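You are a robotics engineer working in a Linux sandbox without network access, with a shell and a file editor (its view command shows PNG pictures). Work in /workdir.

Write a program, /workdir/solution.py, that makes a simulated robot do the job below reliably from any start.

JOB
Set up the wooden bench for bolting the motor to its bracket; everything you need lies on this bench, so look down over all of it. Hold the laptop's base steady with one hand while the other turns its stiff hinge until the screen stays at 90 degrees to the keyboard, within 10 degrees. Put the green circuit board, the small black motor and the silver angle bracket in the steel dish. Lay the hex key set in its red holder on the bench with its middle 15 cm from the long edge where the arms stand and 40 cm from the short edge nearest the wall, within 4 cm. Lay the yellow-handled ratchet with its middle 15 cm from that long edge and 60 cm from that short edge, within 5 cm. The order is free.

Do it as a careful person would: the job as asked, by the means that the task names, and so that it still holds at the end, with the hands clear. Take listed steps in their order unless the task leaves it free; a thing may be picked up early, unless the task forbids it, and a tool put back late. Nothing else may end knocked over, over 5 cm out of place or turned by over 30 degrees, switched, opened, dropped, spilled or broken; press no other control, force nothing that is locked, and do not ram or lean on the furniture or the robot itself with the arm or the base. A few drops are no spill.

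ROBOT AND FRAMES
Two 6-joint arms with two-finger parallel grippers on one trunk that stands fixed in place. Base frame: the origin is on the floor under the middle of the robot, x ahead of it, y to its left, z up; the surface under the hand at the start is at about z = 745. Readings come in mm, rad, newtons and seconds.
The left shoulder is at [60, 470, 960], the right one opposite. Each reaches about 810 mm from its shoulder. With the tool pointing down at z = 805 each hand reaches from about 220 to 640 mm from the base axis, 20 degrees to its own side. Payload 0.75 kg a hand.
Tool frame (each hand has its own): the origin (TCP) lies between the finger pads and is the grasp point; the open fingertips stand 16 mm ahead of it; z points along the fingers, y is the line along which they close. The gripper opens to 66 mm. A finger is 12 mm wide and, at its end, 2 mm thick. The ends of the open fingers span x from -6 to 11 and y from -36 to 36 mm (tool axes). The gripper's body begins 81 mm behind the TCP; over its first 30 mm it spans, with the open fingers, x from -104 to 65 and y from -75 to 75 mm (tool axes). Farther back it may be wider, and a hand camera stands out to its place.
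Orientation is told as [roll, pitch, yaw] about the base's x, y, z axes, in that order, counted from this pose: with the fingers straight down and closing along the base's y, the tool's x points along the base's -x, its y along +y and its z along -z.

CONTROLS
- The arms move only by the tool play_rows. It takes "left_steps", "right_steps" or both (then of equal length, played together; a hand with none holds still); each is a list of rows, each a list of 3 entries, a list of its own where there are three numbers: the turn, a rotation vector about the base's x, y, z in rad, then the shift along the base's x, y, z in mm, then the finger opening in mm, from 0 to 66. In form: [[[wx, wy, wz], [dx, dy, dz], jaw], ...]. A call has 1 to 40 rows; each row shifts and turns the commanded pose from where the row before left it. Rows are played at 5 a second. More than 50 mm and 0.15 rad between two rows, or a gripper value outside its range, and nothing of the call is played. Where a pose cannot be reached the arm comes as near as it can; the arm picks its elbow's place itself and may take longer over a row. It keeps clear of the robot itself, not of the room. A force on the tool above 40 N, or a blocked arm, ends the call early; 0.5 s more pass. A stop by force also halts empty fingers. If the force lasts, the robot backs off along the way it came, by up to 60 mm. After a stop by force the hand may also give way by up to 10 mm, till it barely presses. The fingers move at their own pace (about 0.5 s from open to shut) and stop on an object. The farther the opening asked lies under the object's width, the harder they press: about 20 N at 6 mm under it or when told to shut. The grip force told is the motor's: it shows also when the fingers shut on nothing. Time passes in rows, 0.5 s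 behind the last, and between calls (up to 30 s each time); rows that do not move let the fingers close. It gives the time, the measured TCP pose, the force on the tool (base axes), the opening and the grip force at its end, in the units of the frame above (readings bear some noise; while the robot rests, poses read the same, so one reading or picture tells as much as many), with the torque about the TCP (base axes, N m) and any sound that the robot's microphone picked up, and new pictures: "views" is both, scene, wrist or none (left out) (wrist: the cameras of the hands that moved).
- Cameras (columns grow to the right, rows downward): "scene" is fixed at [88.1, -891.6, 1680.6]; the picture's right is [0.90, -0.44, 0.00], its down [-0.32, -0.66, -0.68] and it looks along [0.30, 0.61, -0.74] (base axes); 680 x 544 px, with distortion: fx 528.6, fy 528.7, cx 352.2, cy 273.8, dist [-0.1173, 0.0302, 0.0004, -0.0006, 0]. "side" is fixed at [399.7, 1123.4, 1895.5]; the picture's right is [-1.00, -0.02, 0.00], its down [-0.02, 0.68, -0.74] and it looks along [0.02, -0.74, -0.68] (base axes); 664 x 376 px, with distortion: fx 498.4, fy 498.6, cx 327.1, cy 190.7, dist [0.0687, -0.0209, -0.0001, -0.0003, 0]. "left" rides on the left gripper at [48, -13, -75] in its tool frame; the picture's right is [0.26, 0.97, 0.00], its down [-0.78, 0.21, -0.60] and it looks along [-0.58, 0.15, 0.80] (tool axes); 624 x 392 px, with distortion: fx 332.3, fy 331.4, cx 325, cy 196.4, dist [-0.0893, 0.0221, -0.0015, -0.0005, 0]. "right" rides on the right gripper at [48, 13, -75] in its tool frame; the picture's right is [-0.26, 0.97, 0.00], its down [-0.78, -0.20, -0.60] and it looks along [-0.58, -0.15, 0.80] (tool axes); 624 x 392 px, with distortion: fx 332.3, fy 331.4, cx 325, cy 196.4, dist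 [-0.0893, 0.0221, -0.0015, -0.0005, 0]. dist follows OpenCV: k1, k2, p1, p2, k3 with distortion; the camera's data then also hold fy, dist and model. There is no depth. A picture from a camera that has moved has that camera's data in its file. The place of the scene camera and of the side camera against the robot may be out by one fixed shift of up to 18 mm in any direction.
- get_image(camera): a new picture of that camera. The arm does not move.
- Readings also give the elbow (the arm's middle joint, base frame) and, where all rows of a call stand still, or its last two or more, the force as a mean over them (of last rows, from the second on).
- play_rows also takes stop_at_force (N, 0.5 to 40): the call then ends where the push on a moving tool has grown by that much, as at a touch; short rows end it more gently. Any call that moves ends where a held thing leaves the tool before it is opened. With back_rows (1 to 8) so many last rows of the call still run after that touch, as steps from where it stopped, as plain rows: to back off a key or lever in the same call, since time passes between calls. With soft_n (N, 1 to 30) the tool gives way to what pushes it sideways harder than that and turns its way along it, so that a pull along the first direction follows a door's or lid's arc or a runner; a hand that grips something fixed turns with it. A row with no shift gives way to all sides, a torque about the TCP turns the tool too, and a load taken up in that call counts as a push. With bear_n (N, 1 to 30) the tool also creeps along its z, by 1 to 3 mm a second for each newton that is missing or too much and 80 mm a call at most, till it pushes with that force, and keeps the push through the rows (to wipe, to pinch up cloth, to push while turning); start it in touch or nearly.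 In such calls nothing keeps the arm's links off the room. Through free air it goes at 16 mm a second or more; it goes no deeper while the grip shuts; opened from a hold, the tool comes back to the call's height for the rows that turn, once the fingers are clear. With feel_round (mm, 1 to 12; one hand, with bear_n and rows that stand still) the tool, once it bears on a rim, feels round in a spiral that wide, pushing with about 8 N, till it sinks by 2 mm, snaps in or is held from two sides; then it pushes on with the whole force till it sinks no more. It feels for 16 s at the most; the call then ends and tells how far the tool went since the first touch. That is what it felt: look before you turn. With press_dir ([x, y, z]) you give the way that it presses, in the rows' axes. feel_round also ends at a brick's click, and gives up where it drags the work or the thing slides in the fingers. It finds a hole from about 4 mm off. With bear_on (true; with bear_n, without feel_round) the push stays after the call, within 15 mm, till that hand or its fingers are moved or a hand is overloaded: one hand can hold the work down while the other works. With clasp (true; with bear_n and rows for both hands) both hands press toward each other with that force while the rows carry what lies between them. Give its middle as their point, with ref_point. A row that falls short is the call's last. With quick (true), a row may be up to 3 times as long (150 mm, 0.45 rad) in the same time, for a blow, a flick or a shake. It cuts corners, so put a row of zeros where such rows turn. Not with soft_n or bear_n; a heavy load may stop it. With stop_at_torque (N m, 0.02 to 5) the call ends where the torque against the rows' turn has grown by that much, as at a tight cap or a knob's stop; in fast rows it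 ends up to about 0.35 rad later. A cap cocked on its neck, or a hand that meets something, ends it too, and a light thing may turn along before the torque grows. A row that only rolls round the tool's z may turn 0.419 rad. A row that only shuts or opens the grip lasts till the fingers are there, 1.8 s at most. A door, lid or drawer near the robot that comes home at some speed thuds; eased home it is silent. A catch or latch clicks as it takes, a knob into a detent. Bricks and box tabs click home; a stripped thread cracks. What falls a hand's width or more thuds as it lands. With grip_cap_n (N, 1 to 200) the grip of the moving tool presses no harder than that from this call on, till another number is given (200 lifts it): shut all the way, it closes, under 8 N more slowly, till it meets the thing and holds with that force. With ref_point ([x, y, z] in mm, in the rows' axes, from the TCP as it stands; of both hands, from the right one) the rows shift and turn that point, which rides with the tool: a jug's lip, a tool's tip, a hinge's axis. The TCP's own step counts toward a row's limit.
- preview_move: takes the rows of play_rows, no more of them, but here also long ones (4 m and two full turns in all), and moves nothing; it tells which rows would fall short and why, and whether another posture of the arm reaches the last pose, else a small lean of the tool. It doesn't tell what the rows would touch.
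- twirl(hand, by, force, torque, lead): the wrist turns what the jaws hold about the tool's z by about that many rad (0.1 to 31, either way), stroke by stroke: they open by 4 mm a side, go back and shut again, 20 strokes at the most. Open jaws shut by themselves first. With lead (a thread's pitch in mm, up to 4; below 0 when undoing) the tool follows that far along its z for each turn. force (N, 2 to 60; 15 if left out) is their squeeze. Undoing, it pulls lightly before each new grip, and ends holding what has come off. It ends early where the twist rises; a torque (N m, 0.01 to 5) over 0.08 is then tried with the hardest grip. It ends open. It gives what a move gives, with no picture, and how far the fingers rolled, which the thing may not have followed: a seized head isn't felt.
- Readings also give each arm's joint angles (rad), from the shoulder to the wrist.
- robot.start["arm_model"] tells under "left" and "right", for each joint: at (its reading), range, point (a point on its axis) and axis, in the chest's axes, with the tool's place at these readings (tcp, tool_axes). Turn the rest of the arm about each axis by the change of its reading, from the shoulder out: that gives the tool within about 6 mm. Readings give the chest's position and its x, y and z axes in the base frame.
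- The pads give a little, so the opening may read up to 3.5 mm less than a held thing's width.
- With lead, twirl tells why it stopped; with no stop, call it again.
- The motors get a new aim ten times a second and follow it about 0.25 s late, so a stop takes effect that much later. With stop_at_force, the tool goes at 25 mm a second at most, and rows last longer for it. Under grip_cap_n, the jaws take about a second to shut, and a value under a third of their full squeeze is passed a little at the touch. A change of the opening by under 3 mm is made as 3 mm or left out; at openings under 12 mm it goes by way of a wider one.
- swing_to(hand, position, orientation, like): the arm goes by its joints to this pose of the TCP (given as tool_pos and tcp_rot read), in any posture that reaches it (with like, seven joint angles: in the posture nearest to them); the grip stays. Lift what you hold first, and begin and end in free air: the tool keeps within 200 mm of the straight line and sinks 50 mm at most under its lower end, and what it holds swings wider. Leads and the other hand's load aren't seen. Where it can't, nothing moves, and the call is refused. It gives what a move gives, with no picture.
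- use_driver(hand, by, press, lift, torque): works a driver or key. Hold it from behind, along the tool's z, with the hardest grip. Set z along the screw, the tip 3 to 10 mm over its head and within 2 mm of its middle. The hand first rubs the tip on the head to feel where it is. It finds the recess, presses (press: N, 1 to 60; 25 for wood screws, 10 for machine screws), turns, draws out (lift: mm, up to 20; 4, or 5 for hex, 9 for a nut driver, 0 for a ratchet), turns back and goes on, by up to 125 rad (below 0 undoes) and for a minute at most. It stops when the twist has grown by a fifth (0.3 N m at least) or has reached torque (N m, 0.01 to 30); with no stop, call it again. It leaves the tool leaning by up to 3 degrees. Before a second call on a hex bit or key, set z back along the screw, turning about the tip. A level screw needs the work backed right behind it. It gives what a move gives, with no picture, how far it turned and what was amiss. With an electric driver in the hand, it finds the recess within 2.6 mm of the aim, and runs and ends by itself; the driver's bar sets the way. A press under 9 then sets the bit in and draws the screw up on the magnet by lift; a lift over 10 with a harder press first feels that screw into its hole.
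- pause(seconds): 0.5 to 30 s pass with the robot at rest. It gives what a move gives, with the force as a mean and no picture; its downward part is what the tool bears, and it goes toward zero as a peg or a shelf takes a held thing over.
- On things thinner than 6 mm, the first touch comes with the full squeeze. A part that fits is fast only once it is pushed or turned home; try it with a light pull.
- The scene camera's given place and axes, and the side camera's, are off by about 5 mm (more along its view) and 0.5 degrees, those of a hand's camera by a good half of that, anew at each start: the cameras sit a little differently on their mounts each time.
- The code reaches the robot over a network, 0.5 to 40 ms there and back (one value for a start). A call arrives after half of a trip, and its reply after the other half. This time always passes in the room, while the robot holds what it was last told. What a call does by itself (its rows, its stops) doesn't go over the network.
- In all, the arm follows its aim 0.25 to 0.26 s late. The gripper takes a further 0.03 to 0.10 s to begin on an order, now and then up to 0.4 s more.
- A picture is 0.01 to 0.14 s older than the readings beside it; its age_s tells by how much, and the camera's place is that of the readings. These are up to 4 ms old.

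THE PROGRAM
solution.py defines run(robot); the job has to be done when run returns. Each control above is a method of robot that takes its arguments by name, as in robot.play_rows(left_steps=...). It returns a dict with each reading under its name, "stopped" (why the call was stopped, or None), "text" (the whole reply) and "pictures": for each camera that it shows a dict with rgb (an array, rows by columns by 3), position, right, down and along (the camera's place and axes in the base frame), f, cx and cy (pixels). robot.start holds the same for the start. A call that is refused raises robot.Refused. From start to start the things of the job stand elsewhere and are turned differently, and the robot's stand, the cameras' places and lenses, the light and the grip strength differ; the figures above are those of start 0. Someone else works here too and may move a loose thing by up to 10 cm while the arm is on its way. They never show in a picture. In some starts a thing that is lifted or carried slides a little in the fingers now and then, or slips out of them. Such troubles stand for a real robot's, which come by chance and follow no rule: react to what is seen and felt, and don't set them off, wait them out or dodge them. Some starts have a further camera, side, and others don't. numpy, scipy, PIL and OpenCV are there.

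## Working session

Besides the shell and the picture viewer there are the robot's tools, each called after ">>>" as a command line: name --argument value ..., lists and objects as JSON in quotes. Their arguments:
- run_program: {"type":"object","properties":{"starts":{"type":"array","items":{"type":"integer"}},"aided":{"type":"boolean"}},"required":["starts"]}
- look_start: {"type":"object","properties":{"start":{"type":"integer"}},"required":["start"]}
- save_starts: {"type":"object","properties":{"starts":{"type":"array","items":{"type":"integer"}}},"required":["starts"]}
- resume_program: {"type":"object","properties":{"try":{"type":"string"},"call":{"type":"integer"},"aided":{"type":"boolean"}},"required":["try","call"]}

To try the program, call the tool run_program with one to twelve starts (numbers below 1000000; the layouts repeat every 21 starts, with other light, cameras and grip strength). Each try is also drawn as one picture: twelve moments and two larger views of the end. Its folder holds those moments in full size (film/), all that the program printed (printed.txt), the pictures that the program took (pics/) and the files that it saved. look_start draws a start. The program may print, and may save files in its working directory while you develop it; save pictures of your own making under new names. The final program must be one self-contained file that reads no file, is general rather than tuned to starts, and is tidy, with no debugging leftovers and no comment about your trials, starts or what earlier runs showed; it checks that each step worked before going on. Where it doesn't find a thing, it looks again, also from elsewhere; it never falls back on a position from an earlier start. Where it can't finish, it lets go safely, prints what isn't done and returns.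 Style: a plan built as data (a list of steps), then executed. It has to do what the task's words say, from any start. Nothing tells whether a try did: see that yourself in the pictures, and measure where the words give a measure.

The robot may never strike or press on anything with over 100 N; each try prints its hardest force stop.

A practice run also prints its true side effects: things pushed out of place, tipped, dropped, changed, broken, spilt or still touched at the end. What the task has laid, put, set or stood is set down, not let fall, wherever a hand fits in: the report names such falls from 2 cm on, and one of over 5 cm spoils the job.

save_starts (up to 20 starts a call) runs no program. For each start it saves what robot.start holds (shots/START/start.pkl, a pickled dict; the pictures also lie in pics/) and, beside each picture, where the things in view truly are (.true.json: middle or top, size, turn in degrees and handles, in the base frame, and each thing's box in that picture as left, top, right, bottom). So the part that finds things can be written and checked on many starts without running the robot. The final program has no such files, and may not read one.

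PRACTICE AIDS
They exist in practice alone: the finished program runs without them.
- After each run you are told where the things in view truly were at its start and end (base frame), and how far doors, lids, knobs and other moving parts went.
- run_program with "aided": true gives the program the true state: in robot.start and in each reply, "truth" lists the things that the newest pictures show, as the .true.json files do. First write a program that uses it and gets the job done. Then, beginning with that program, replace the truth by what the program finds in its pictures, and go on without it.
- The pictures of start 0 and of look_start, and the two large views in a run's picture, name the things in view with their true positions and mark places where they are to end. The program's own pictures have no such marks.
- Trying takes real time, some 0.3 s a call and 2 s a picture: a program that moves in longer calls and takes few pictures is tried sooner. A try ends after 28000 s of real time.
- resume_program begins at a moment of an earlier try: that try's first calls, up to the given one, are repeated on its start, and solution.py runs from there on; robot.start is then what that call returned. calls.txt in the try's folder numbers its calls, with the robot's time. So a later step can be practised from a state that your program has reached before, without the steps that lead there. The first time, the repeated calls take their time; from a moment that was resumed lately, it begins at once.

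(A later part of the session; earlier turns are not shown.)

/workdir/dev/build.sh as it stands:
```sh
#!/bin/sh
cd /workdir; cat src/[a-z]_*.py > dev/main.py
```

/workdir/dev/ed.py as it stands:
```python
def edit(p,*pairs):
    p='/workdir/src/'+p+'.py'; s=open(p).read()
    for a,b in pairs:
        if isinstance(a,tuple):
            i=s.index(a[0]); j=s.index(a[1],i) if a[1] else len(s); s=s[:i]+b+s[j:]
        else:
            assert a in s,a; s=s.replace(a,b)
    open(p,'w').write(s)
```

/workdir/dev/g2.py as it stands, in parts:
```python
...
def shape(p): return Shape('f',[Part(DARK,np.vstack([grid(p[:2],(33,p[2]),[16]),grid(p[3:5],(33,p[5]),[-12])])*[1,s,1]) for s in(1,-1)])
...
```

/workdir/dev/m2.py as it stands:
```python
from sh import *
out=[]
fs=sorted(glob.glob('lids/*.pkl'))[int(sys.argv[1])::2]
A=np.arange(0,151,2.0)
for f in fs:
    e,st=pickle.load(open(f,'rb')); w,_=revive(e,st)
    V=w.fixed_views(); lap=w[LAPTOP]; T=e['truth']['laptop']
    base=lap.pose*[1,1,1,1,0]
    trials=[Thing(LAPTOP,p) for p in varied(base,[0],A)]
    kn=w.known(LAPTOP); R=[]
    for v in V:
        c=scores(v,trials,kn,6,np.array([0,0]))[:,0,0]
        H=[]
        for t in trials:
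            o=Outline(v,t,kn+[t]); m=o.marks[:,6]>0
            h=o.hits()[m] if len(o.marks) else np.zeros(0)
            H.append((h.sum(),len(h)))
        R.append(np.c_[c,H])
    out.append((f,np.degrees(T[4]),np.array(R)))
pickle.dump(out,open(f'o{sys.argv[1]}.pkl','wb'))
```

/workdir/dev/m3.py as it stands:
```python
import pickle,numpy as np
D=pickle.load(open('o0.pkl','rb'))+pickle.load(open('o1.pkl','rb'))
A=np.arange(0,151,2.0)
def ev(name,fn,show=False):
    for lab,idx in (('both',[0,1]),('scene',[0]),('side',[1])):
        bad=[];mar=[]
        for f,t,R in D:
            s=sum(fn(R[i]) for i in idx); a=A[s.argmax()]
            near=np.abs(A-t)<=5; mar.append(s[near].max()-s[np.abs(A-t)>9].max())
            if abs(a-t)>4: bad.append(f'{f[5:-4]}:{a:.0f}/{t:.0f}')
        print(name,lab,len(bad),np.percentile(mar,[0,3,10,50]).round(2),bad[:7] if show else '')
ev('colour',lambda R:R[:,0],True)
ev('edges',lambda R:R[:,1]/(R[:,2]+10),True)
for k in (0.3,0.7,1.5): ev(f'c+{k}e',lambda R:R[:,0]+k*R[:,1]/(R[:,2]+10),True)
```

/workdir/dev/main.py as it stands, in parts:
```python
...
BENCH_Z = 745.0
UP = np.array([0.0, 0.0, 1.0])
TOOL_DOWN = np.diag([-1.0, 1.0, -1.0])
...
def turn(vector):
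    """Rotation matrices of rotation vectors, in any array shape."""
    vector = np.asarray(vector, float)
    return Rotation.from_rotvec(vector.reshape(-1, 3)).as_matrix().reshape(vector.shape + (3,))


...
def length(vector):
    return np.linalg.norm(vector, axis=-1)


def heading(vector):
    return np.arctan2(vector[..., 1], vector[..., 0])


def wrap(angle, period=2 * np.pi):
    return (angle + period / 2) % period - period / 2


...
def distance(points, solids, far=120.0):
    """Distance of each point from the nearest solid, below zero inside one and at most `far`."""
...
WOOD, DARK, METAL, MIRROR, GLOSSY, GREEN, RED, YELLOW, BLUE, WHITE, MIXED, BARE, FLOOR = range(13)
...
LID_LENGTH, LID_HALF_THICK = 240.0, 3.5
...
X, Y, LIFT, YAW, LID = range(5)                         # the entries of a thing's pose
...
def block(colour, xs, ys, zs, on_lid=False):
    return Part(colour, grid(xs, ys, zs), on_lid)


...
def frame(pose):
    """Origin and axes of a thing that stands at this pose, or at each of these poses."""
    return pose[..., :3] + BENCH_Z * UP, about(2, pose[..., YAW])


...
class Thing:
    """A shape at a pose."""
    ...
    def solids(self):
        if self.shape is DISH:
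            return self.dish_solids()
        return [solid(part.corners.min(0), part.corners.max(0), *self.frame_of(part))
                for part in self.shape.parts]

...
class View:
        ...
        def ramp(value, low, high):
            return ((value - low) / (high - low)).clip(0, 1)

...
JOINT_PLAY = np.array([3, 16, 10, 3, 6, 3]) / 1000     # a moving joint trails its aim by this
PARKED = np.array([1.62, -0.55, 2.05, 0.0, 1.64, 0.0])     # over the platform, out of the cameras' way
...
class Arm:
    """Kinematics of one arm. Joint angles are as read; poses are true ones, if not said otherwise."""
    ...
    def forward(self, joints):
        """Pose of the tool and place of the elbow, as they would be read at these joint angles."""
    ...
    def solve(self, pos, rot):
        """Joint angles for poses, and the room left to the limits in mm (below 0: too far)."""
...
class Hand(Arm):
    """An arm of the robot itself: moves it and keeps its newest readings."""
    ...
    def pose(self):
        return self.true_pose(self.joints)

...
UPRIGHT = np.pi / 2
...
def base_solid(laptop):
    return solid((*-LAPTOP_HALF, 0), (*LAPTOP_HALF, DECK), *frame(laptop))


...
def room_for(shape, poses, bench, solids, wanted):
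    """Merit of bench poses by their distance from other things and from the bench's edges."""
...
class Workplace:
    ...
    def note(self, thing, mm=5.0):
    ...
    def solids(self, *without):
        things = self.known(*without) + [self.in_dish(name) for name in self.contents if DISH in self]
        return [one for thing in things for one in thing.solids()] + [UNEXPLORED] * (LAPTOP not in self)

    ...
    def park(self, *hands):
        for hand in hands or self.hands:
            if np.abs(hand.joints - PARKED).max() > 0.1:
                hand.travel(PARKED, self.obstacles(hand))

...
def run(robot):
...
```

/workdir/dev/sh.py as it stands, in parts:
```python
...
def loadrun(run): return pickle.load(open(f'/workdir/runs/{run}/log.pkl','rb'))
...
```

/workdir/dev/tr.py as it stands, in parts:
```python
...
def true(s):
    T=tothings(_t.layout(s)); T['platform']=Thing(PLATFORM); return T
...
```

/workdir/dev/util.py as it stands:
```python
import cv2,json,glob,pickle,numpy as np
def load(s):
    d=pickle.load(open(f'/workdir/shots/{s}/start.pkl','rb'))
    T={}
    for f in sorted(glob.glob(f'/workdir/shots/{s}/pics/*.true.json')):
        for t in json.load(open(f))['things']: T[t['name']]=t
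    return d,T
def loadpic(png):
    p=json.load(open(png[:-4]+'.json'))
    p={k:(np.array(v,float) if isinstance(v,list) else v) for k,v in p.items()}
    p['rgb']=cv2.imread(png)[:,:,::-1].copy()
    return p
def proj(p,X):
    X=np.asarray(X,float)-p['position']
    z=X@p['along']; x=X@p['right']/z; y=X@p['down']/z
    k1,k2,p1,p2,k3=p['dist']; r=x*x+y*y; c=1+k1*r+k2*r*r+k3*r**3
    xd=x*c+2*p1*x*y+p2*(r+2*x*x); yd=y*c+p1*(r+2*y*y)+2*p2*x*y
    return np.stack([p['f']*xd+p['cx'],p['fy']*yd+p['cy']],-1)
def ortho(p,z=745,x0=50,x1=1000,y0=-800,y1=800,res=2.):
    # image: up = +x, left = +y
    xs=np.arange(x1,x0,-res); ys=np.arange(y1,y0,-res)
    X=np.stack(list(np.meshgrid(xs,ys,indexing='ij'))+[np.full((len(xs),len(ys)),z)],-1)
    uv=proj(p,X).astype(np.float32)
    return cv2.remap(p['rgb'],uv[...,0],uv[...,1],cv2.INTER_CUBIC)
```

View /workdir/dev/m.png

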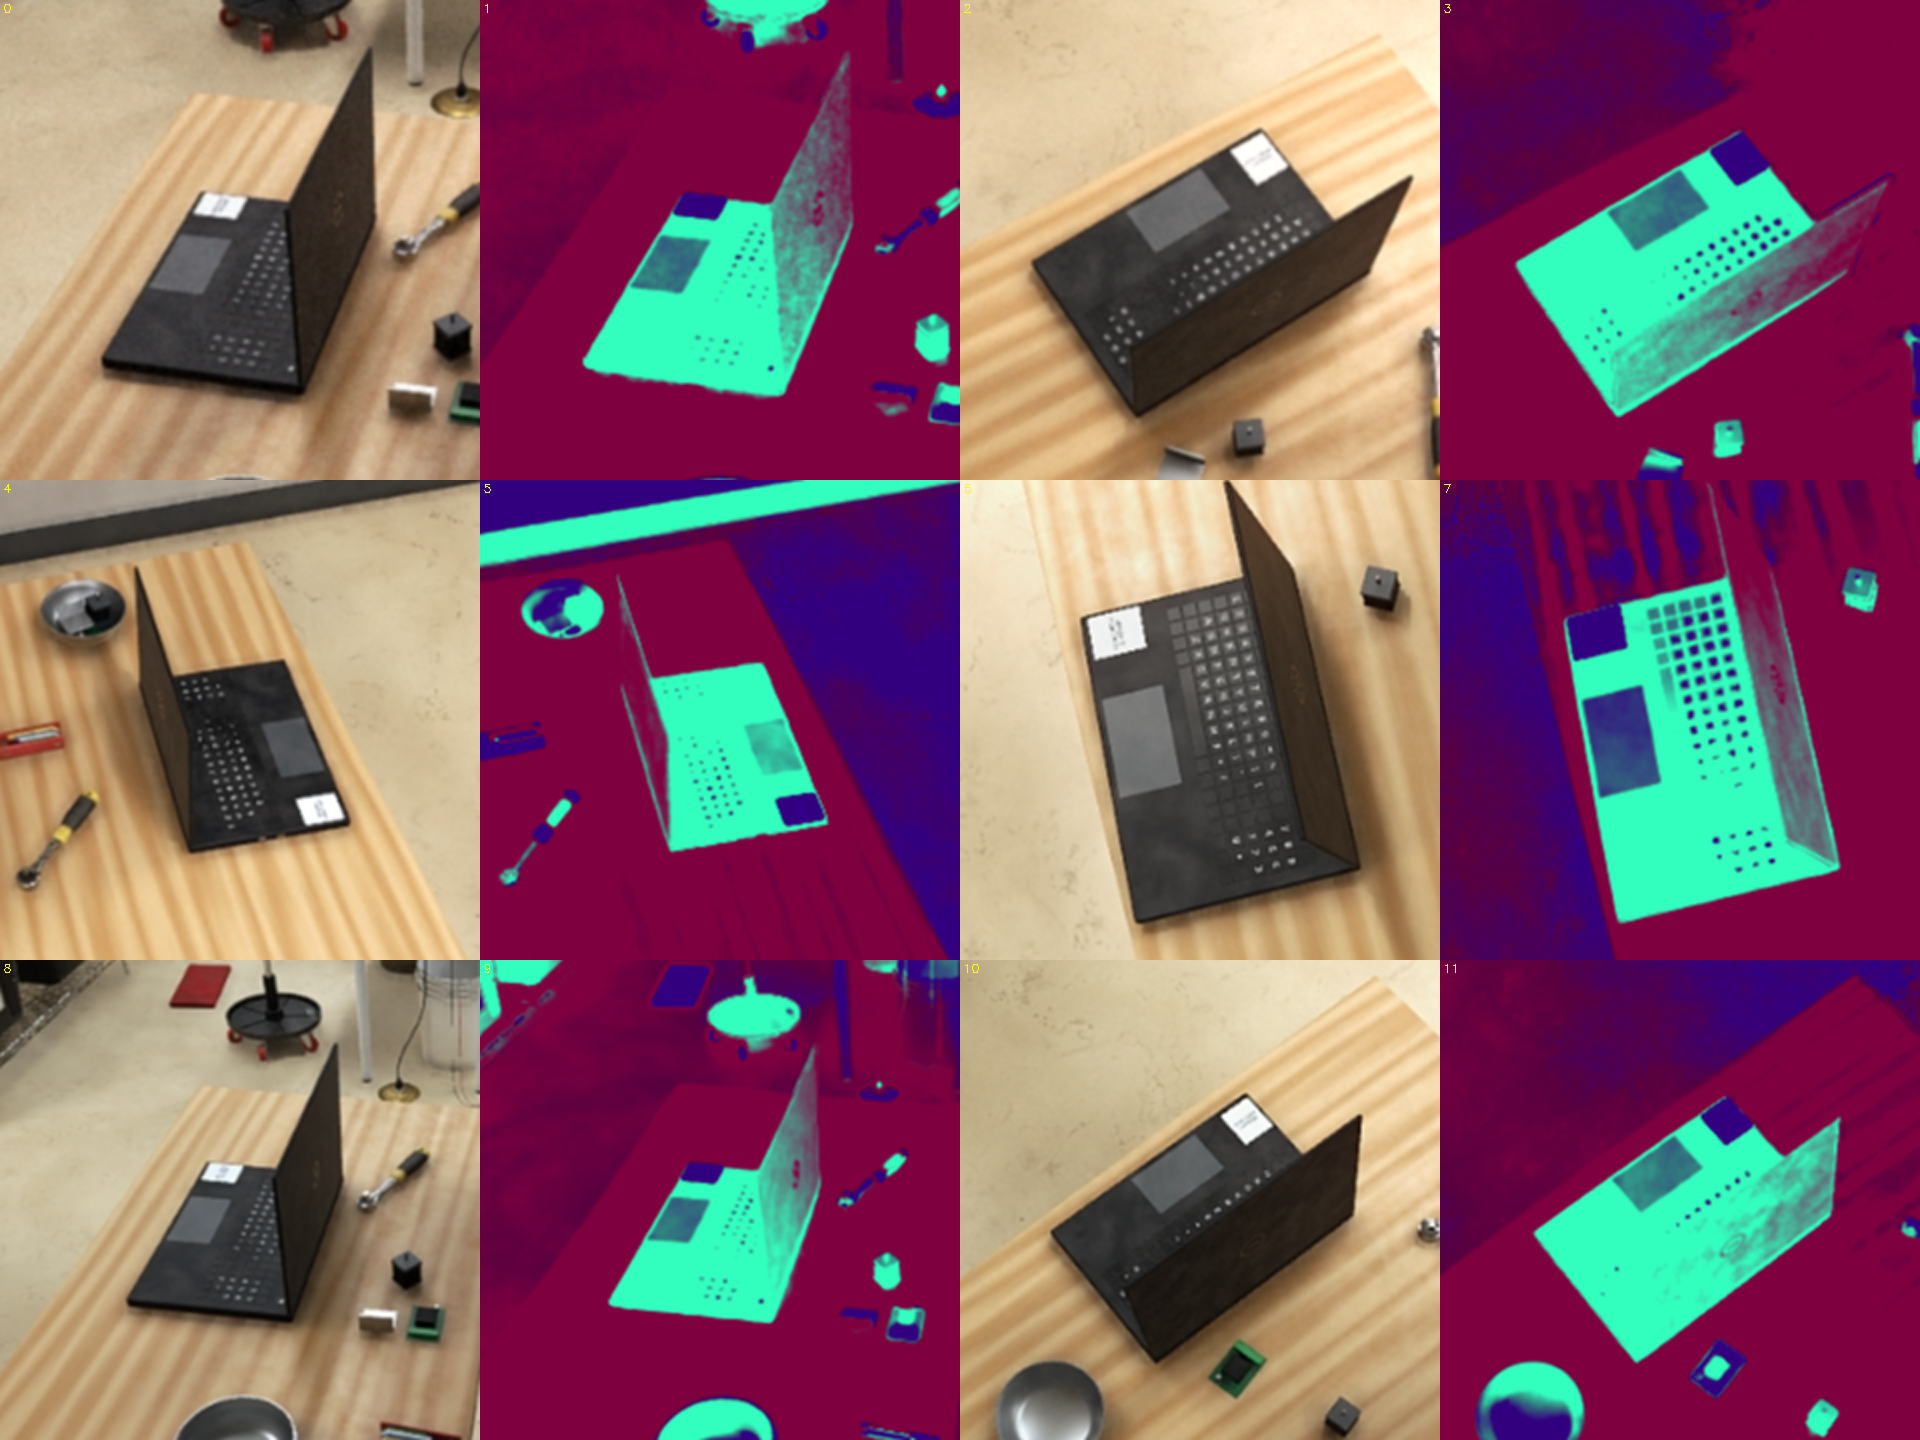

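```bash
cd /workdir/dev; export OMP_NUM_THREADS=1 OPENBLAS_NUM_THREADS=1; python3 - <<'E'
import sys; sys.path.insert(0,'/workdir/dev')
from ed import edit
edit('b_shapes',("WOOD, DARK, METAL, MIRROR, GLOSSY, GREEN, RED, YELLOW, BLUE, WHITE, MIXED, BARE, FLOOR = range(13)","WOOD, DARK, DUSKY, METAL, MIRROR, GLOSSY, GREEN, RED, YELLOW, BLUE, WHITE, MIXED, BARE, FLOOR = range(14)"),
("block(DARK, (-178.5, 178.5), (-4, LID_LENGTH)","block(DUSKY, (-178.5, 178.5), (-4, LID_LENGTH)"))
edit('c_view',("""        dimmed = ramp""","""        dusky = np.maximum(dark, 2 * ramp(-light, 0.55, 0.95) - 1)
        dimmed = ramp"""),("woody, dark, metal,","woody, dark, dusky, metal,"),("foreign - 1, 0.5 * dark)","foreign - 1, 0.5 * dusky)"))
E
sh build.sh; sed -i 's/H.append((h.sum(),len(h)))/ha=o.hits() if len(o.marks) else np.zeros(0); H.append((h.sum(),len(h),ha.sum(),len(ha)))/' m2.py; sed -i 's/A=np.arange(0,151,2.0)/A=np.arange(0,151,2.5)/' m2.py m3.py
time (python3 m2.py 0 & python3 m2.py 1; wait); cat >> m3.py <<'E'
for k in (0.3,0.7,1.5): ev(f'c+{k}all',lambda R:R[:,0]+k*(R[:,3]-0.4*R[:,4])/(R[:,4].mean()+10),True)
for k in (0.3,0.7,1.5): ev(f'c+{k}sh',lambda R:R[:,0]+k*(R[:,3])/(R[:,4]+5),True)
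E
python3 m3.py
```

```text
colour both 0 [0.03 0.08 0.1  0.2 ] []
colour scene 2 [-0.01  0.01  0.02  0.06] ['017_start8_21:58/93', '017_start10_21:0/92']
colour side 2 [-0.    0.    0.02  0.11] ['018_start27_12:0/130', '017_start12_13:135/130']
edges both 35 [-0.33 -0.29 -0.18  0.12] ['017_start10_177:0/92', '017_start10_27:0/92', '017_start6_234:0/93', '017_start6_360:0/93', '017_start7_21:0/91', '018_start14_24:0/89', '018_start19_165:0/92']
edges scene 58 [-0.34 -0.25 -0.2  -0.03] ['016_start1_12:8/130', '016_start2_257:38/92', '017_start10_177:0/92', '017_start10_27:0/92', '017_start11_182:0/93', '017_start11_30:0/93', '017_start6_234:0/93']
edges side 24 [-0.19 -0.15 -0.1   0.11] ['016_start1_21:0/89', '017_start10_177:0/92', '017_start10_27:0/92', '017_start9_22:110/91', '018_start19_33:0/92', '018_start20_22:0/90', '018_start27_12:0/130']
c+0.3e both 0 [0.04 0.07 0.13 0.31] []
c+0.3e scene 15 [-0.07 -0.06 -0.01  0.08] ['017_start10_27:0/92', '017_start7_21:0/91', '017_start8_32:0/85', '018_start25_22:0/92', '018_start79_352:2/88', '018_start93_22:25/91', '017_start10_21:2/92']
c+0.3e side 3 [-0.01  0.03  0.05  0.18] ['018_start19_33:0/92', '018_start27_12:0/130', '017_start12_13:135/130']
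c+0.7e both 2 [-0.06  0.01  0.08  0.37] ['017_start10_21:0/92', '018_start79_32:0/88']
c+0.7e scene 30 [-0.19 -0.16 -0.08  0.09] ['017_start10_177:0/92', '017_start10_27:0/92', '017_start11_182:0/93', '017_start11_30:0/93', '017_start6_234:0/93', '017_start6_360:0/93', '017_start7_21:50/91']
c+0.7e side 4 [-0.02  0.02  0.06  0.22] ['018_start19_33:0/92', '018_start27_12:0/130', '018_start27_28:140/91', '017_start12_13:135/130']
c+1.5e both 18 [-0.26 -0.18 -0.11  0.47] ['017_start10_177:0/92', '017_start10_27:0/92', '017_start7_21:0/91', '018_start19_33:0/92', '018_start20_22:0/90', '018_start66_41:0/91', '018_start78_21:0/87']
c+1.5e scene 39 [-0.46 -0.37 -0.24  0.09] ['017_start10_177:0/92', '017_start10_27:0/92', '017_start11_182:0/93', '017_start11_30:0/93', '017_start6_234:0/93', '017_start6_360:0/93', '017_start7_21:50/91']
c+1.5e side 12 [-0.13 -0.05  0.    0.32] ['018_start19_33:0/92', '018_start20_22:0/90', '018_start27_12:0/130', '018_start27_28:140/91', '018_start66_41:0/91', '018_start78_21:0/87', '018_start93_22:0/91']
c+0.3all both 0 [0.12 0.14 0.18 0.32] []
c+0.3all scene 0 [0.01 0.02 0.04 0.12] []
c+0.3all side 1 [-0.02  0.02  0.06  0.18] ['018_start27_48:138/-0']
c+0.7all both 0 [0.14 0.21 0.26 0.45] []
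c+0.7all scene 1 [0.01 0.02 0.04 0.18] ['017_start7_21:85/91']
c+0.7all side 1 [-0.05  0.04  0.1   0.25] ['018_start27_48:138/-0']
c+1.5all both 0 [0.17 0.27 0.37 0.69] []
c+1.5all scene 7 [-0.01 -0.    0.03  0.29] ['017_start7_21:85/91', '017_start8_32:0/85', '018_start27_40:112/-0', '018_start79_352:15/88', '018_start25_169:0/91', '018_start79_32:15/88', '018_start79_518:12/88']
c+1.5all side 1 [-0.12  0.08  0.14  0.4 ] ['018_start27_48:138/-0']
c+0.3sh both 0 [0.06 0.11 0.15 0.28] []
c+0.3sh scene 5 [-0.07 -0.02  0.01  0.09] ['018_start79_352:2/88', '017_start10_21:2/92', '018_start25_169:0/91', '018_start79_32:2/88', '018_start79_518:2/88']
c+0.3sh side 1 [0.   0.03 0.05 0.16] ['017_start12_13:135/130']
c+0.7sh both 1 [-0.01  0.09  0.16  0.36] ['017_start10_21:0/92']
c+0.7sh scene 19 [-0.16 -0.1  -0.02  0.1 ] ['017_start10_177:0/92', '017_start10_27:0/92', '017_start7_21:85/91', '017_start8_21:2/93', '017_start8_32:0/85', '018_start25_22:0/92', '018_start79_25:15/89']
c+0.7sh side 1 [0.01 0.03 0.07 0.22] ['017_start12_13:135/130']
c+1.5sh both 2 [-0.15  0.03  0.11  0.47] ['017_start10_21:0/92', '018_start79_32:0/88']
c+1.5sh scene 29 [-0.34 -0.25 -0.1   0.11] ['017_start10_177:0/92', '017_start10_27:0/92', '017_start11_182:0/93', '017_start11_30:0/93', '017_start6_360:0/93', '017_start7_21:50/91', '017_start8_21:2/93']
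c+1.5sh side 1 [0.   0.05 0.1  0.27] ['017_start12_13:135/130']
real	3m43.373s
user	7m7.743s
sys	0m1.060s
```

```bash
cd /workdir/dev; export OMP_NUM_THREADS=1 OPENBLAS_NUM_THREADS=1; cat > r1.py <<'E'
"""prints the carry paths (height of TCP, least x) of all runs"""
from sh import *
import os
for r in sorted(os.listdir('/workdir/runs')):
    if not os.path.exists(f'/workdir/runs/{r}/log.pkl') or (sys.argv[1:] and not any(a in r for a in sys.argv[1:])): continue
    L,C,st=loadrun(r); prev=st; out=[]
    for i,(n,k,d) in enumerate(C):
        if n=='play_rows':
            for s in('left','right'):
                rows=k.get(s+'_steps')
                if rows and rows[0][2]==0 and prev[s+'_grip_width']>1.0 and prev[s+'_grip_width']<45:
                    p=np.array(prev[s+'_tool_pos'])+np.cumsum([x[1] for x in rows],0)
                    ln=length(np.diff(p,axis=0)).sum()
                    if ln>90 or d['stopped']: out.append(f"{i+1}:{s[0]} n{len(rows)} len{ln:.0f} z{p[:,2].max()-745:.0f} x{p[:,0].min():.0f}"+(' SLIP '+d['stopped'][11:18]+f" w{prev[s+'_grip_width']:.0f} at {np.round(d[s+'_tool_pos'])}" if d['stopped'] else ''))
        if 'left_tool_pos' in d: prev=d
    print(r,' | '.join(out))
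E
python3 r1.py
```

```text
016_start1 40:l n29 len346 z164 x370 | 60:r n19 len325 z61 x272 | 80:l n17 len345 z94 x325 | 111:r n19 len143 z66 x273 | 131:l n17 len325 z127 x326 | 152:l n16 len321 z54 x339 | 171:r n12 len219 z51 x347
016_start2 39:r n13 len118 z53 x308 | 69:l n19 len361 z143 x330 | 91:r n13 len244 z70 x309 | 134:l n19 len395 z116 x329 | 167:r n32 len201 z75 x331 | 187:l n17 len342 z122 x341 | 208:r n10 len155 z73 x346 SLIP row 7 ( w35 at [400. -65. 829.] | 227:r n18 len94 z62 x373 | 245:r n12 len200 z51 x337
017_start0 42:l n20 len250 z102 x372 | 62:r n30 len126 z63 x315 | 82:l n27 len487 z201 x329 | 128:l n16 len311 z116 x350 | 147:l n8 len57 z82 x255 SLIP row 8 ( w36 at [257.  96. 809.] | 166:l n17 len106 z57 x262 | 185:r n16 len306 z51 x350
017_start10 37:l n20 len423 z205 x230 | 59:r n24 len341 z106 x244 | 78:l n19 len319 z149 x269 | 106:r n14 len227 z136 x257 | 125:l n40 len536 z242 x315 | 146:l n18 len218 z55 x254 | 166:r n31 len218 z107 x278
017_start11 40:l n20 len418 z148 x312 | 61:r n15 len264 z139 x268 | 91:l n36 len302 z132 x265 | 111:r n40 len208 z118 x287 | 132:l n27 len406 z161 x329 | 151:l n9 len128 z52 x297 | 171:r n16 len186 z54 x289
017_start12 42:l n14 len243 z79 x296 | 62:r n11 len114 z60 x220 | 81:l n18 len220 z82 x305 | 101:r n19 len144 z57 x315 | 120:l n15 len295 z149 x324 | 158:r n22 len268 z87 x264
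017_start6 39:l n21 len444 z205 x287 | 59:l n26 len531 z215 x333 | 181:l n17 len204 z52 x264 | 184:l n7 len25 z44 x348 SLIP row 6 ( w36 at [350.  37. 787.] | 185:l n18 len266 z120 x261 | 204:l n16 len195 z53 x272 | 223:r n36 len263 z113 x298
017_start7 38:l n32 len713 z308 x264 | 58:r n27 len229 z58 x307 | 79:l n27 len443 z167 x318 | 122:r n10 len160 z54 x294 | 142:l n23 len479 z250 x310 | 161:l n10 len166 z53 x291 | 180:r n32 len379 z188 x343
017_start8 43:l n16 len306 z153 x416 | 70:r n33 len333 z62 x328 | 91:l n17 len337 z161 x350 | 111:r n10 len141 z62 x291 | 131:l n18 len368 z165 x301 | 151:l n25 len228 z117 x292 | 171:r n11 len177 z56 x293
017_start9 39:l n15 len287 z125 x299 | 60:l n27 len588 z150 x271 | 200:l n27 len307 z111 x285 | 219:r n16 len321 z53 x288
018_start13 38:l n22 len465 z155 x356 | 58:r n22 len304 z58 x302 | 78:l n20 len396 z99 x314 | 102:r n14 len258 z60 x286 | 122:l n20 len393 z118 x293 | 140:l n8 len53 z76 x295 SLIP row 7 ( w35 at [296. 301. 807.] | 159:l n14 len274 z60 x290 | 179:r n14 len257 z51 x349 | 183:r n5 len11 z15 x354 SLIP row 5 ( w22 at [ 353. -144.  759.]
018_start14 41:l n17 len326 z94 x367 | 61:r n18 len358 z63 x317 | 81:l n16 len269 z98 x314 | 100:l n27 len409 z121 x295 | 120:l n16 len326 z61 x252 | 139:r n18 len361 z58 x294
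018_start18 49:l n16 len324 z130 x360 | 71:l n22 len465 z175 x301 | 90:l n24 len510 z245 x395 | 109:l n11 len178 z53 x283 | 128:r n11 len110 z55 x290 SLIP row 11  w22 at [ 294. -209.  805.]
018_start19 50:l n35 len324 z146 x257 | 71:r n17 len189 z58 x285 | 91:l n14 len263 z108 x319 | 113:l n13 len226 z136 x361 | 133:l n30 len316 z77 x251 | 152:r n13 len227 z53 x340
018_start20 39:l n12 len201 z87 x343 | 59:r n17 len202 z62 x228 | 83:l n13 len236 z149 x381 | 103:r n11 len184 z62 x299 | 123:l n13 len249 z104 x306 | 143:l n18 len379 z114 x295 | 163:r n16 len258 z55 x290
018_start25 39:l n14 len248 z82 x370 | 61:r n18 len346 z135 x301 | 80:l n19 len374 z103 x318 | 100:r n11 len174 z58 x302 | 119:l n17 len331 z110 x306 | 138:l n37 len267 z107 x238 | 157:r n14 len257 z54 x337
018_start27 174:l n23 len470 z209 x281 SLIP row 12  w29 at [367.  96. 954.] | 193:l n19 len306 z128 x348 | 220:l n32 len713 z260 x191 SLIP row 5 ( w34 at [282. -95. 881.] | 240:l n18 len352 z153 x277 | 258:l n16 len232 z136 x396 | 277:l n24 len524 z183 x230 | 297:l n17 len282 z112 x276 | 316:r n40 len460 z258 x208 | 317:r n13 len207 z199 x255 SLIP row 7 ( w23 at [ 280. -151.  840.] | 335:r n28 len123 z73 x256
018_start47 38:l n13 len220 z128 x385 | 58:l n24 len511 z202 x396 | 77:l n23 len489 z163 x353 | 97:l n8 len116 z59 x264 | 116:r n17 len345 z50 x358 SLIP row 5 ( w22 at [ 496. -294.  811.] | 134:r n17 len331 z46 x353
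018_start66 95:l n8 len56 z84 x403 SLIP row 8 ( w29 at [402.  30. 807.] | 114:l n17 len275 z152 x368 | 135:r n18 len361 z147 x402 | 155:l n15 len272 z155 x409 | 175:l n16 len321 z111 x351 | 193:l n8 len59 z83 x277 SLIP row 8 ( w36 at [278.  38. 807.] | 231:r n19 len364 z54 x338
018_start78 39:r n19 len339 z137 x349 | 61:l n23 len294 z125 x330 | 102:l n21 len436 z181 x299 | 121:l n15 len286 z125 x367 | 141:r n9 len142 z61 x230 | 159:r n27 len278 z56 x349
018_start79 42:l n16 len308 z137 x357 | 63:r n16 len365 z323 x46 | 233:l n20 len428 z159 x261 | 272:l n8 len53 z78 x258 SLIP row 8 ( w36 at [261. 295. 815.] | 303:l n12 len202 z63 x263 | 341:r n19 len371 z119 x288
018_start93 40:l n16 len245 z122 x303 | 61:l n31 len716 z263 x279 | 80:l n38 len446 z123 x230 | 100:l n27 len303 z113 x283 | 119:r n16 len313 z57 x286
```

```bash
cd /workdir/dev; export OMP_NUM_THREADS=1 OPENBLAS_NUM_THREADS=1; cat > r2.py <<'E'
from sh import *
L,C,st=loadrun(sys.argv[1]); s=sys.argv[2]
for i in range(int(sys.argv[3])-1,int(sys.argv[4])):
    n,k,d=C[i]; rows=k.get(s+'_steps')
    print(i+1,n,[a for a in k],rows and (len(rows),rows[0][2]),d.get(s+'_tool_pos'),d.get(s+'_grip_width'),d.get(s+'_grip_force'),d.get(s+'_force'),d.get('stopped'),[l[:100] for l in d['text'].split('\n') if 'sound' in l])
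E
python3 r2.py 018_start79 right 57 66; python3 r2.py 017_start6 left 180 190; cat /workdir/runs/018_start79/printed.txt | head -5; ls /workdir/runs/018_start79 /workdir/runs/018_start79/film
```

```text
57 get_image ['camera'] None None None None None None []
58 play_rows ['right_steps'] (7, 61.0) [283.6, -237.5, 798.9] 60.9 0.1 [1.1, 2.1, 6.4] None []
59 play_rows ['right_steps'] (5, 61.0) [287.1, -232.9, 786.2] 60.9 0.0 [-7.9, -9.7, 5.4] None []
60 play_rows ['right_steps'] (5, 61.0) [284.8, -235.8, 778.5] 60.9 0.1 [2.8, 4.2, 6.2] None []
61 play_rows ['right_steps'] (3, 0.0) [284.6, -236.1, 778.2] 33.6 33.0 [2.3, 2.5, 6.7] None []
62 play_rows ['right_steps'] (8, 0.0) [283.5, -236.1, 818.9] 4.2 33.6 [-0.9, -0.4, -13.6] None []
63 play_rows ['right_steps'] (16, 0.0) [54.1, -272.4, 1072.8] 4.4 32.8 [-1.1, 2.4, -11.9] None []
64 get_image ['camera'] None None None None None None []
65 get_image ['camera'] None None None None None None []
66 play_rows ['left_steps'] None [54.3, -272.0, 1074.1] 4.4 33.0 [-0.9, 3.5, -8.3] None []
180 play_rows ['left_steps'] (8, 0.0) [264.3, 233.9, 804.8] 35.6 32.1 [0.2, 0.0, -13.2] None []
181 play_rows ['left_steps'] (17, 0.0) [345.6, 46.9, 798.6] 35.6 32.8 [-9.0, 13.6, 2.0] None []
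182 play_rows ['left_steps'] (5, 0.0) [345.8, 45.1, 792.8] 35.6 31.5 [5.0, -7.5, 10.2] None []
183 play_rows ['left_steps'] (5, 0.0) [347.5, 40.8, 791.7] 35.6 32.6 [0.3, 2.4, 21.9] None []
184 play_rows ['left_steps'] (7, 0.0) [349.9, 37.2, 787.1] 35.6 31.8 [4.3, -5.7, -0.2] stopped in row 6 (left hand): the force on the tool passed its limit at 40 N (the readings are from after the stop); the commanded pose is now the measured one []
185 play_rows ['left_steps'] (18, 0.0) [260.7, 239.0, 807.8] 35.6 31.8 [8.9, -9.6, -11.4] None []
186 play_rows ['left_steps'] (7, 0.0) [263.6, 234.6, 791.5] 35.6 32.2 [2.5, -2.4, 4.5] None []
187 play_rows ['left_steps'] (5, 0.0) [262.4, 235.6, 773.4] 35.6 32.2 [2.5, -2.0, 6.6] None []
188 play_rows ['left_steps'] (6, 0.0) [265.3, 230.8, 761.8] 35.6 32.0 [-7.5, 8.7, 8.1] None []
189 play_rows ['left_steps'] (5, 0.0) [266.2, 230.6, 760.8] 35.6 32.3 [5.4, -5.1, 23.2] None []
190 play_rows ['left_steps'] (3, 45.0) [265.9, 227.5, 761.4] 45.0 0.1 [4.1, -7.8, 21.0] None []
[62 191s] !! put the motor in the dish: what the right hand held has slipped out
[82 243s] !! put the motor in the dish: the motor is not to be seen
[102 301s] !! put the motor in the dish: the motor is not to be seen
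[122 357s] !! put the motor in the dish: the motor is not to be seen
[142 411s] !! put the motor in the dish: the motor is not to be seen
/workdir/runs/018_start79:
calls.txt
film
film.png
log.pkl
log.txt
pics
printed.txt
solution.py

/workdir/runs/018_start79/film:
00_0s.png
01_98s.png
02_233s.png
03_419s.png
04_653s.png
05_931s.png
06_1058s.png
07_1399s.png
08_1458s.png
09_1618s.png
10_1833s.png
11_1844s.png
```

```bash
cd /workdir/dev; cat p2.py; cat truth.py; cat mont.py; python3 - <<'E'
import sys; sys.path.insert(0,'/workdir/dev')
from tr import *
for s in range(21):
    T=true(s); print(s,' '.join(f"{k[:3]}({t.pose[0]:.0f},{t.pose[1]:.0f},{np.degrees(wrap(t.pose[3])):.0f})" for k,t in T.items() if k!='platform'))
E
```

```text
"""offline plan test through the real skill functions"""
from tr import *
import main,time
class FW(Workplace):
    def __init__(s,T): s.hands=[Arm('left'),Arm('right')]; s.things={t.shape.name:t for t in T.values()}
out=[]
def fake(work,shape,places,merit):
    so=work.solids(shape,BENCH); th=work[shape]; m=plan_move(work.hands,th,places,merit,work[BENCH],so)
    G=grasps(shape); c=np.abs(G.rot-m.grasp.rot).sum((1,2)).argmin()
    a=rate(m.hand,shape,th.pose[None],so,True)[0,c]; b=rate(m.hand,shape,m.place[None],so,False)[0,c]
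    out.append(f"{shape.name.split()[-1][:3]}:{m.hand.side[0].upper()}{np.degrees(np.arccos(-m.grasp.rot[2,2])):.0f}{'r' if abs(m.grasp.rot[2,1])>.05 else ''}({a:.0f},{b:.0f})"); th.pose=m.place.copy()
main.move_thing=fake
for s in map(int,sys.argv[1:]):
    T=true(s); w=FW(T); out.clear(); t0=time.time()
    try: plan_lid(w.hands,w[LAPTOP].pose,w.solids(LAPTOP,BENCH))
    except Trouble: out.append('LIDFAIL')
    T['laptop'].pose[LID]=np.pi/2
    for st in PLAN[1:]:
        for _ in range(3):
            if st.check(w,**st.details): break
            try: st.action(w,**st.details)
            except Trouble: out.append('FAIL '+st.details['shape'].name); break
    print(s,*out,f'{time.time()-t0:.0f}s',flush=True)
import numpy as np, sys; sys.path.insert(0,'/workdir/dev')
from util import load
NAMES={'board':'driver board','motor':'stepper motor','bracket':'angle bracket','keys':'hex key set','ratchet':'ratchet','dish':'steel parts dish','laptop':'laptop','bench':'packing bench'}
def poses(T):
    if isinstance(T,list): T={t['name']:t for t in T}
    o={}
    for k,n in NAMES.items():
        if n in T:
            t=T[n]; c=t.get('centre') or t['top']; o[k]=np.array([c[0],c[1],np.radians(t['yaw'])])
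    if 'laptop' in o and 'laptop lid' in T: o['laptop']=np.r_[o['laptop'],np.radians(T['laptop lid']['now'])]
    return o
_L={}
def layout(s):
    s%=21
    if s not in _L:
        o={}
        for k in range(s,120,21): o.update(poses(load(k)[1]))
        o.setdefault('bench',np.array([475.,-125,-np.pi/2]))
        _L[s]=o
    return dict(_L[s])
SIZE={'board':(70,50,18),'motor':(35,35,58),'bracket':(50,40,30),'keys':(105,36,28),'ratchet':(199,34,32),'dish':(135,135,43)}
import cv2,sys,numpy as np
def mont(files,cols,out,w=None,labels=None):
    ims=[cv2.imread(f) if isinstance(f,str) else f for f in files]
    w=w or ims[0].shape[1]
    h=int(ims[0].shape[0]*w/ims[0].shape[1])
    ims=[cv2.resize(i,(w,h),interpolation=cv2.INTER_AREA) for i in ims]
    for k,i in enumerate(ims):
        l=labels[k] if labels else (files[k][-28:] if isinstance(files[k],str) else str(k))
        cv2.putText(i,l,(3,12),0,0.4,(0,255,255),1)
    while len(ims)%cols: ims.append(np.zeros_like(ims[0]))
    cv2.imwrite(out,np.vstack([np.hstack(ims[r:r+cols]) for r in range(0,len(ims),cols)]))
if __name__=='__main__':
    mont(sys.argv[4:],int(sys.argv[2]),sys.argv[1],int(sys.argv[3]))
0 boa(365,43,-126) mot(417,-145,14) bra(470,-75,93) key(251,92,-9) rat(410,-452,154) dis(535,221,-14) lap(671,-146,-78) ben(525,-75,0)
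1 boa(367,38,-120) mot(276,-322,-157) bra(263,-99,-153) key(362,302,55) rat(356,-417,74) dis(566,217,-175) lap(671,-120,-124) ben(525,-125,0)
2 boa(357,-182,80) mot(450,-321,113) bra(505,-254,92) key(343,40,-52) rat(325,-471,165) dis(553,153,111) lap(715,-204,-94) ben(575,-225,0)
3 boa(402,41,-158) mot(459,-267,68) bra(450,-91,-25) key(274,43,-154) rat(475,-532,-70) dis(391,235,-157) lap(695,-172,-8) ben(525,-125,0)
4 boa(370,81,-39) mot(375,-264,-124) bra(390,-163,70) key(230,274,-74) rat(391,-413,38) dis(548,253,147) lap(669,-113,-8) ben(525,-75,0)
5 boa(384,286,-28) mot(422,36,-77) bra(381,-30,102) key(260,225,54) rat(501,-353,103) dis(513,389,-92) lap(665,128,-10) ben(525,25,0)
6 boa(288,7,90) mot(331,-82,-132) bra(358,11,2) key(265,230,175) rat(394,-325,65) dis(481,279,2) lap(606,-140,-90) ben(525,-75,0)
7 boa(252,-52,36) mot(364,-269,93) bra(393,-179,128) key(290,147,-101) rat(435,-386,151) dis(538,217,-126) lap(630,-130,-90) ben(525,-125,0)
8 boa(418,-27,92) mot(479,-345,59) bra(354,-226,48) key(289,110,111) rat(299,-422,-56) dis(430,197,-10) lap(702,-234,-93) ben(525,-175,0)
9 boa(293,289,-25) mot(270,-109,-16) bra(225,86,166) key(286,430,-97) rat(488,-273,3) dis(461,428,164) lap(647,103,-8) ben(475,75,0)
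10 boa(223,-11,-136) mot(225,-223,-35) bra(360,-81,-163) key(254,214,-17) rat(281,-356,-36) dis(461,178,-89) lap(606,-92,-174) ben(475,-125,0)
11 boa(310,-30,-83) mot(385,-174,-113) bra(395,-84,-139) key(317,124,-109) rat(306,-402,-30) dis(418,280,-170) lap(612,-245,-87) ben(475,-125,0)
12 boa(297,40,-2) mot(214,-81,-6) bra(399,-101,-116) key(313,181,111) rat(257,-375,-109) dis(484,144,-123) lap(668,-111,-4) ben(475,-25,0)
13 boa(380,-45,-33) mot(425,-254,-109) bra(371,-160,53) key(296,308,-52) rat(406,-389,172) dis(497,333,29) lap(670,-123,-180) ben(525,-75,0)
14 boa(374,-22,-23) mot(362,-281,150) bra(277,-66,-110) key(241,354,70) rat(348,-497,82) dis(466,281,49) lap(647,-150,164) ben(475,-75,0)
15 boa(490,-123,-77) mot(343,-184,-77) bra(375,-18,22) key(228,27,-76) rat(406,-514,38) dis(592,113,-5) lap(687,-221,-91) ben(525,-175,0)
16 boa(356,105,-30) mot(286,-231,8) bra(252,11,-10) key(252,293,-114) rat(438,-414,121) dis(441,320,70) lap(634,-66,-8) ben(475,-25,0)
17 boa(392,201,29) mot(435,-22,-93) bra(486,110,-6) key(234,104,-174) rat(629,-133,-45) dis(329,390,-120) lap(641,296,-130) ben(566,177,45)
18 boa(368,-15,27) mot(313,-101,20) bra(382,-103,-53) key(289,177,-91) rat(320,-318,5) dis(443,271,-123) lap(646,-160,-82) ben(475,-125,0)
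19 boa(255,-15,-142) mot(288,-230,-68) bra(455,2,9) key(247,189,111) rat(340,-420,-98) dis(436,175,72) lap(630,-130,-90) ben(525,-125,0)
20 boa(345,40,-51) mot(223,-161,-87) bra(309,-174,141) key(294,307,-5) rat(390,-429,33) dis(455,218,115) lap(668,-114,-72) ben(475,-125,0)
```

```bash
cd /workdir/dev; export OMP_NUM_THREADS=1 OPENBLAS_NUM_THREADS=1; cat > dry.py <<'E'
"""dry.py [-p] layouts... : kinematic dry run, the truth standing in for the pictures"""
from tr import *
import main,time
LOG=[]
class Robot:
    class Refused(Exception): pass
    def __init__(s,T):
        s.T=T; s.A={k:Arm(k) for k in('left','right')}; s.q={k:PARKED.copy() for k in s.A}; s.w={k:66. for k in s.A}; s.held={}; s.rows=0; s.start=s.read(); s.paths=[]
    def read(s):
        d={'stopped':None}
        for k,a in s.A.items():
            p,R,_=a.forward(s.q[k]); d.update({f'{k}_tool_pos':p,f'{k}_tcp_rot':Rotation.from_matrix(R@TOOL_DOWN).as_euler('xyz'),f'{k}_joint angles':np.insert(s.q[k],2,0),f'{k}_grip_width':s.w[k]})
        return d
    def play_rows(s,**k):
        side='left' if 'left_steps' in k else 'right'; a=s.A[side]; p,R,_=a.forward(s.q[side]); P=[p]; rows=k[side+'_steps']; s.rows+=len(rows)
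        for w,d,jaw in rows:
            assert length(np.array(d))<=50 and length(np.array(w))<=0.15
            p=p+d; R=turn(w)@R; P.append(p)
        if 'bear_n' in k: p=p-8*UP
        s.q[side]=a.solve(p,R)[0]; moved=length(P[-1]-P[0])>0
        if side in s.held:
            t,lp,lR=s.held[side]; o=p+R@lp; t.pose[:3]=o-BENCH_Z*UP; t.pose[YAW]=heading((R@lR)[:,0])
            if length(np.diff(P,axis=0)).sum()>70: s.paths.append((t,np.array(P)))
            if jaw>0: del s.held[side]; t.pose[LIFT]=0 if length(t.pose[:2]-s.T['dish'].pose[:2])>60 else t.pose[LIFT]; s.w[side]=jaw
        else:
            s.w[side]=jaw
            if jaw==0 and not moved and 'bear_n' not in k:
                for t in s.T.values():
                    o,ax=frame(t.pose)
                    if t.shape.grips and length(o+ax@t.shape.grips[0].point-p)<25: s.held[side]=(t,(o-p)@R,R.T@ax); s.w[side]=t.shape.grips[0].width
                if side not in s.held and p[2]>850: t=s.T['laptop']; o,ax=frame(t.pose); s.held[side]=(t,(o-p)@R,R.T@ax); s.w[side]=6
        return s.read()
main.JOINT_PLAY=JOINT_PLAY*0
class W(Workplace):
    def hand_view(s,*a): return None
    def survey(s):
        s.park()
        for k,t in s.robot.T.items():
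            if t.shape not in s: s.note(Thing(t.shape,t.pose))
    def calibrate(s,h): return 1
    def inspect(s,h,shape): s[shape].pose=next(t for t in s.robot.T.values() if t.shape is shape).pose.copy()
    def measure(s,shape):
        if getattr(s.robot,'pushed',0): s.robot.T['laptop'].pose[LID]=UPRIGHT
        s.inspect(0,shape); return s[shape].pose
main.Workplace=W; main.recognise=lambda v,e,*a:(1,e)
tr0=Hand.trace
def trace(h,c,pace,pressing=False,**o):
    if pressing and pace==8: h.robot.pushed=1
    return tr0(h,c,pace,pressing,**o)
Hand.trace=trace
pm=main.plan_move
def plan_move(*a):
    m=pm(*a); LOG.append(f"{a[1].shape.name.split()[-1][:3]}:{m[0].side[0].upper()}{np.degrees(np.arccos(-m[1].rot[2,2])):.0f}"); return m
main.plan_move=plan_move
main.print=lambda s:(LOG[-1:]==['['+s.split(': ')[-1]+']'] or LOG.append('['+s.split(': ')[-1]+']'))
def perturb(T,rng):
    for _ in range(200):
        k=rng.choice(['board','motor','bracket','keys','ratchet','dish']); t=T[k]; old=t.pose.copy(); a=rng.uniform(0,7)
        t.pose[:2]+=rng.uniform(50,100)*np.array([np.cos(a),np.sin(a)]); t.pose[YAW]+=rng.normal(0,.3)
        so=[x for n,u in T.items() if n not in(k,'bench') for x in u.solids()]
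        if room_for(t.shape,t.pose[None],T['bench'],so,20)[0]>-12: return k
        t.pose=old
def dry(s):
    T=true(s); LOG.clear(); t0=time.process_time()
    if s>=21: LOG.append('moved '+perturb(T,np.random.default_rng(s)))
    R=Robot(T); main.run(R)
    hz=[]
    for t,P in R.paths:
        P=np.vstack([np.linspace(a,b,4) for a,b in zip(P,P[1:])]); ds=length(np.diff(P,axis=0)); q=P[1:]*[1,1,0]+775*UP
        hz.append((P[:,2].max()-745,ds.sum(),(ds*(distance(q,[base_solid(T['laptop'].pose)]+T['platform'].solids())<20)).sum()))
    hz=np.array(hz).reshape(-1,3)
    print(s,*LOG,'| z',hz[:,0].round().astype(int),f'len {hz[:,1].sum():.0f} over {hz[:,2].sum():.0f} rows {R.rows} cpu {time.process_time()-t0:.0f}',flush=True)
    return R
if __name__=='__main__':
    for s in map(int,sys.argv[1:]): dry(s)
E
time (python3 dry.py $(seq 0 2 20) > o1.txt & python3 dry.py $(seq 1 2 20) > o2.txt; wait); sort -n o1.txt o2.txt
```

```text
0 boa:L0 mot:R14 mot:L14 bra:L29 set:L14 rat:R0 | z [101  71 195 175  65  63] len 1638 over 0 rows 895 cpu 19
1 boa:L0 mot:R14 mot:L14 bra:R14 bra:L0 set:L0 rat:R0 | z [160  70 109  72 114  68  63] len 1975 over 0 rows 1042 cpu 18
2 boa:R0 boa:L14 mot:R0 mot:L27 bra:R14 bra:L27 set:R14 rat:R0 | z [ 65 155  70 115  73 115  66  64] len 2031 over 0 rows 1147 cpu 15
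3 boa:L0 mot:R40 mot:L14 bra:L40 set:L14 rat:R0 | z [160 232 163 115  65  64] len 1785 over 0 rows 865 cpu 16
4 boa:L0 mot:R0 mot:L0 bra:R0 bra:L0 set:L29 rat:R0 | z [100 144 106  73 114 117  64] len 2005 over 0 rows 1011 cpu 17
5 boa:L0 mot:L27 bra:L14 set:L14 rat:R0 | z [144 206 170 127  62] len 1921 over 0 rows 743 cpu 17
6 boa:L0 mot:L14 bra:L14 set:L14 rat:R14 | z [217 169 115  64 115] len 1661 over 0 rows 760 cpu 15
7 boa:L14 mot:R0 mot:L14 bra:R0 bra:L14 set:L0 rat:R14 | z [148 135 169  72 249  66 180] len 2279 over 0 rows 1027 cpu 17
8 boa:L14 mot:R14 mot:L14 bra:R0 bra:L14 set:L14 rat:R14 | z [160  70 172  73 180  64  65] len 1873 over 0 rows 1005 cpu 16
9 boa:L0 mot:L27 bra:L14 set:L14 rat:R0 | z [140 167 168  64  67] len 2021 over 9 rows 747 cpu 17
10 boa:L27 mot:R27 mot:L14 bra:R0 bra:L0 set:L14 rat:R14 | z [232  69 180 238 262  64 115] len 2372 over 0 rows 1032 cpu 21
11 [the left hand does not reach [ 579. -133. 1055.]] boa:L0 mot:R0 mot:L14 bra:R0 bra:L14 set:L0 rat:R14 | z [236 236 160 146 165  72 174  65  62] len 2459 over 1663 rows 1017 cpu 19
12 boa:L0 mot:R27 mot:L14 bra:R0 bra:L0 set:L0 rat:R27 | z [100  72 113  72 114  64  99] len 1316 over 0 rows 970 cpu 20
13 boa:L14 mot:R0 mot:L14 bra:R0 bra:L0 set:L0 rat:R0 | z [163  70 104  73 123  69  63] len 2228 over 0 rows 985 cpu 19
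14 boa:L14 mot:R14 mot:L14 bra:L14 set:L29 rat:R0 | z [106  71 104 129  69  63] len 2066 over 0 rows 866 cpu 20
15 boa:L41 mot:R0 mot:L14 bra:L27 set:R41 rat:R0 | z [241  70 220 136  69  62] len 1718 over 0 rows 888 cpu 16
16 boa:L0 mot:R0 mot:L14 bra:L14 set:L27 rat:R0 | z [138 145 163 162  67 124] len 2050 over 17 rows 840 cpu 26
17 [no way to reach the laptop with both hands] boa:L27 mot:L29 bra:L40 set:L14 rat:R28 [no way to reach the laptop with both hands] [turn the laptop's screen to 90 degrees] | z [222 159 180 377 289  65  68] len 2268 over 261 rows 692 cpu 38
18 boa:L0 mot:L27 bra:L27 set:L0 rat:R0 | z [169 166 182  66  62] len 1547 over 0 rows 714 cpu 21
19 boa:L14 mot:R0 mot:L14 bra:L27 set:L27 rat:R0 | z [158  72 166 183 114  63] len 1655 over 0 rows 931 cpu 19
20 boa:L0 mot:R14 mot:L14 bra:R0 bra:L0 set:L0 rat:R0 | z [ 99  71 161  75 114 123  62] len 1809 over 0 rows 978 cpu 18
real	3m36.086s
user	5m5.380s
sys	1m40.466s
```

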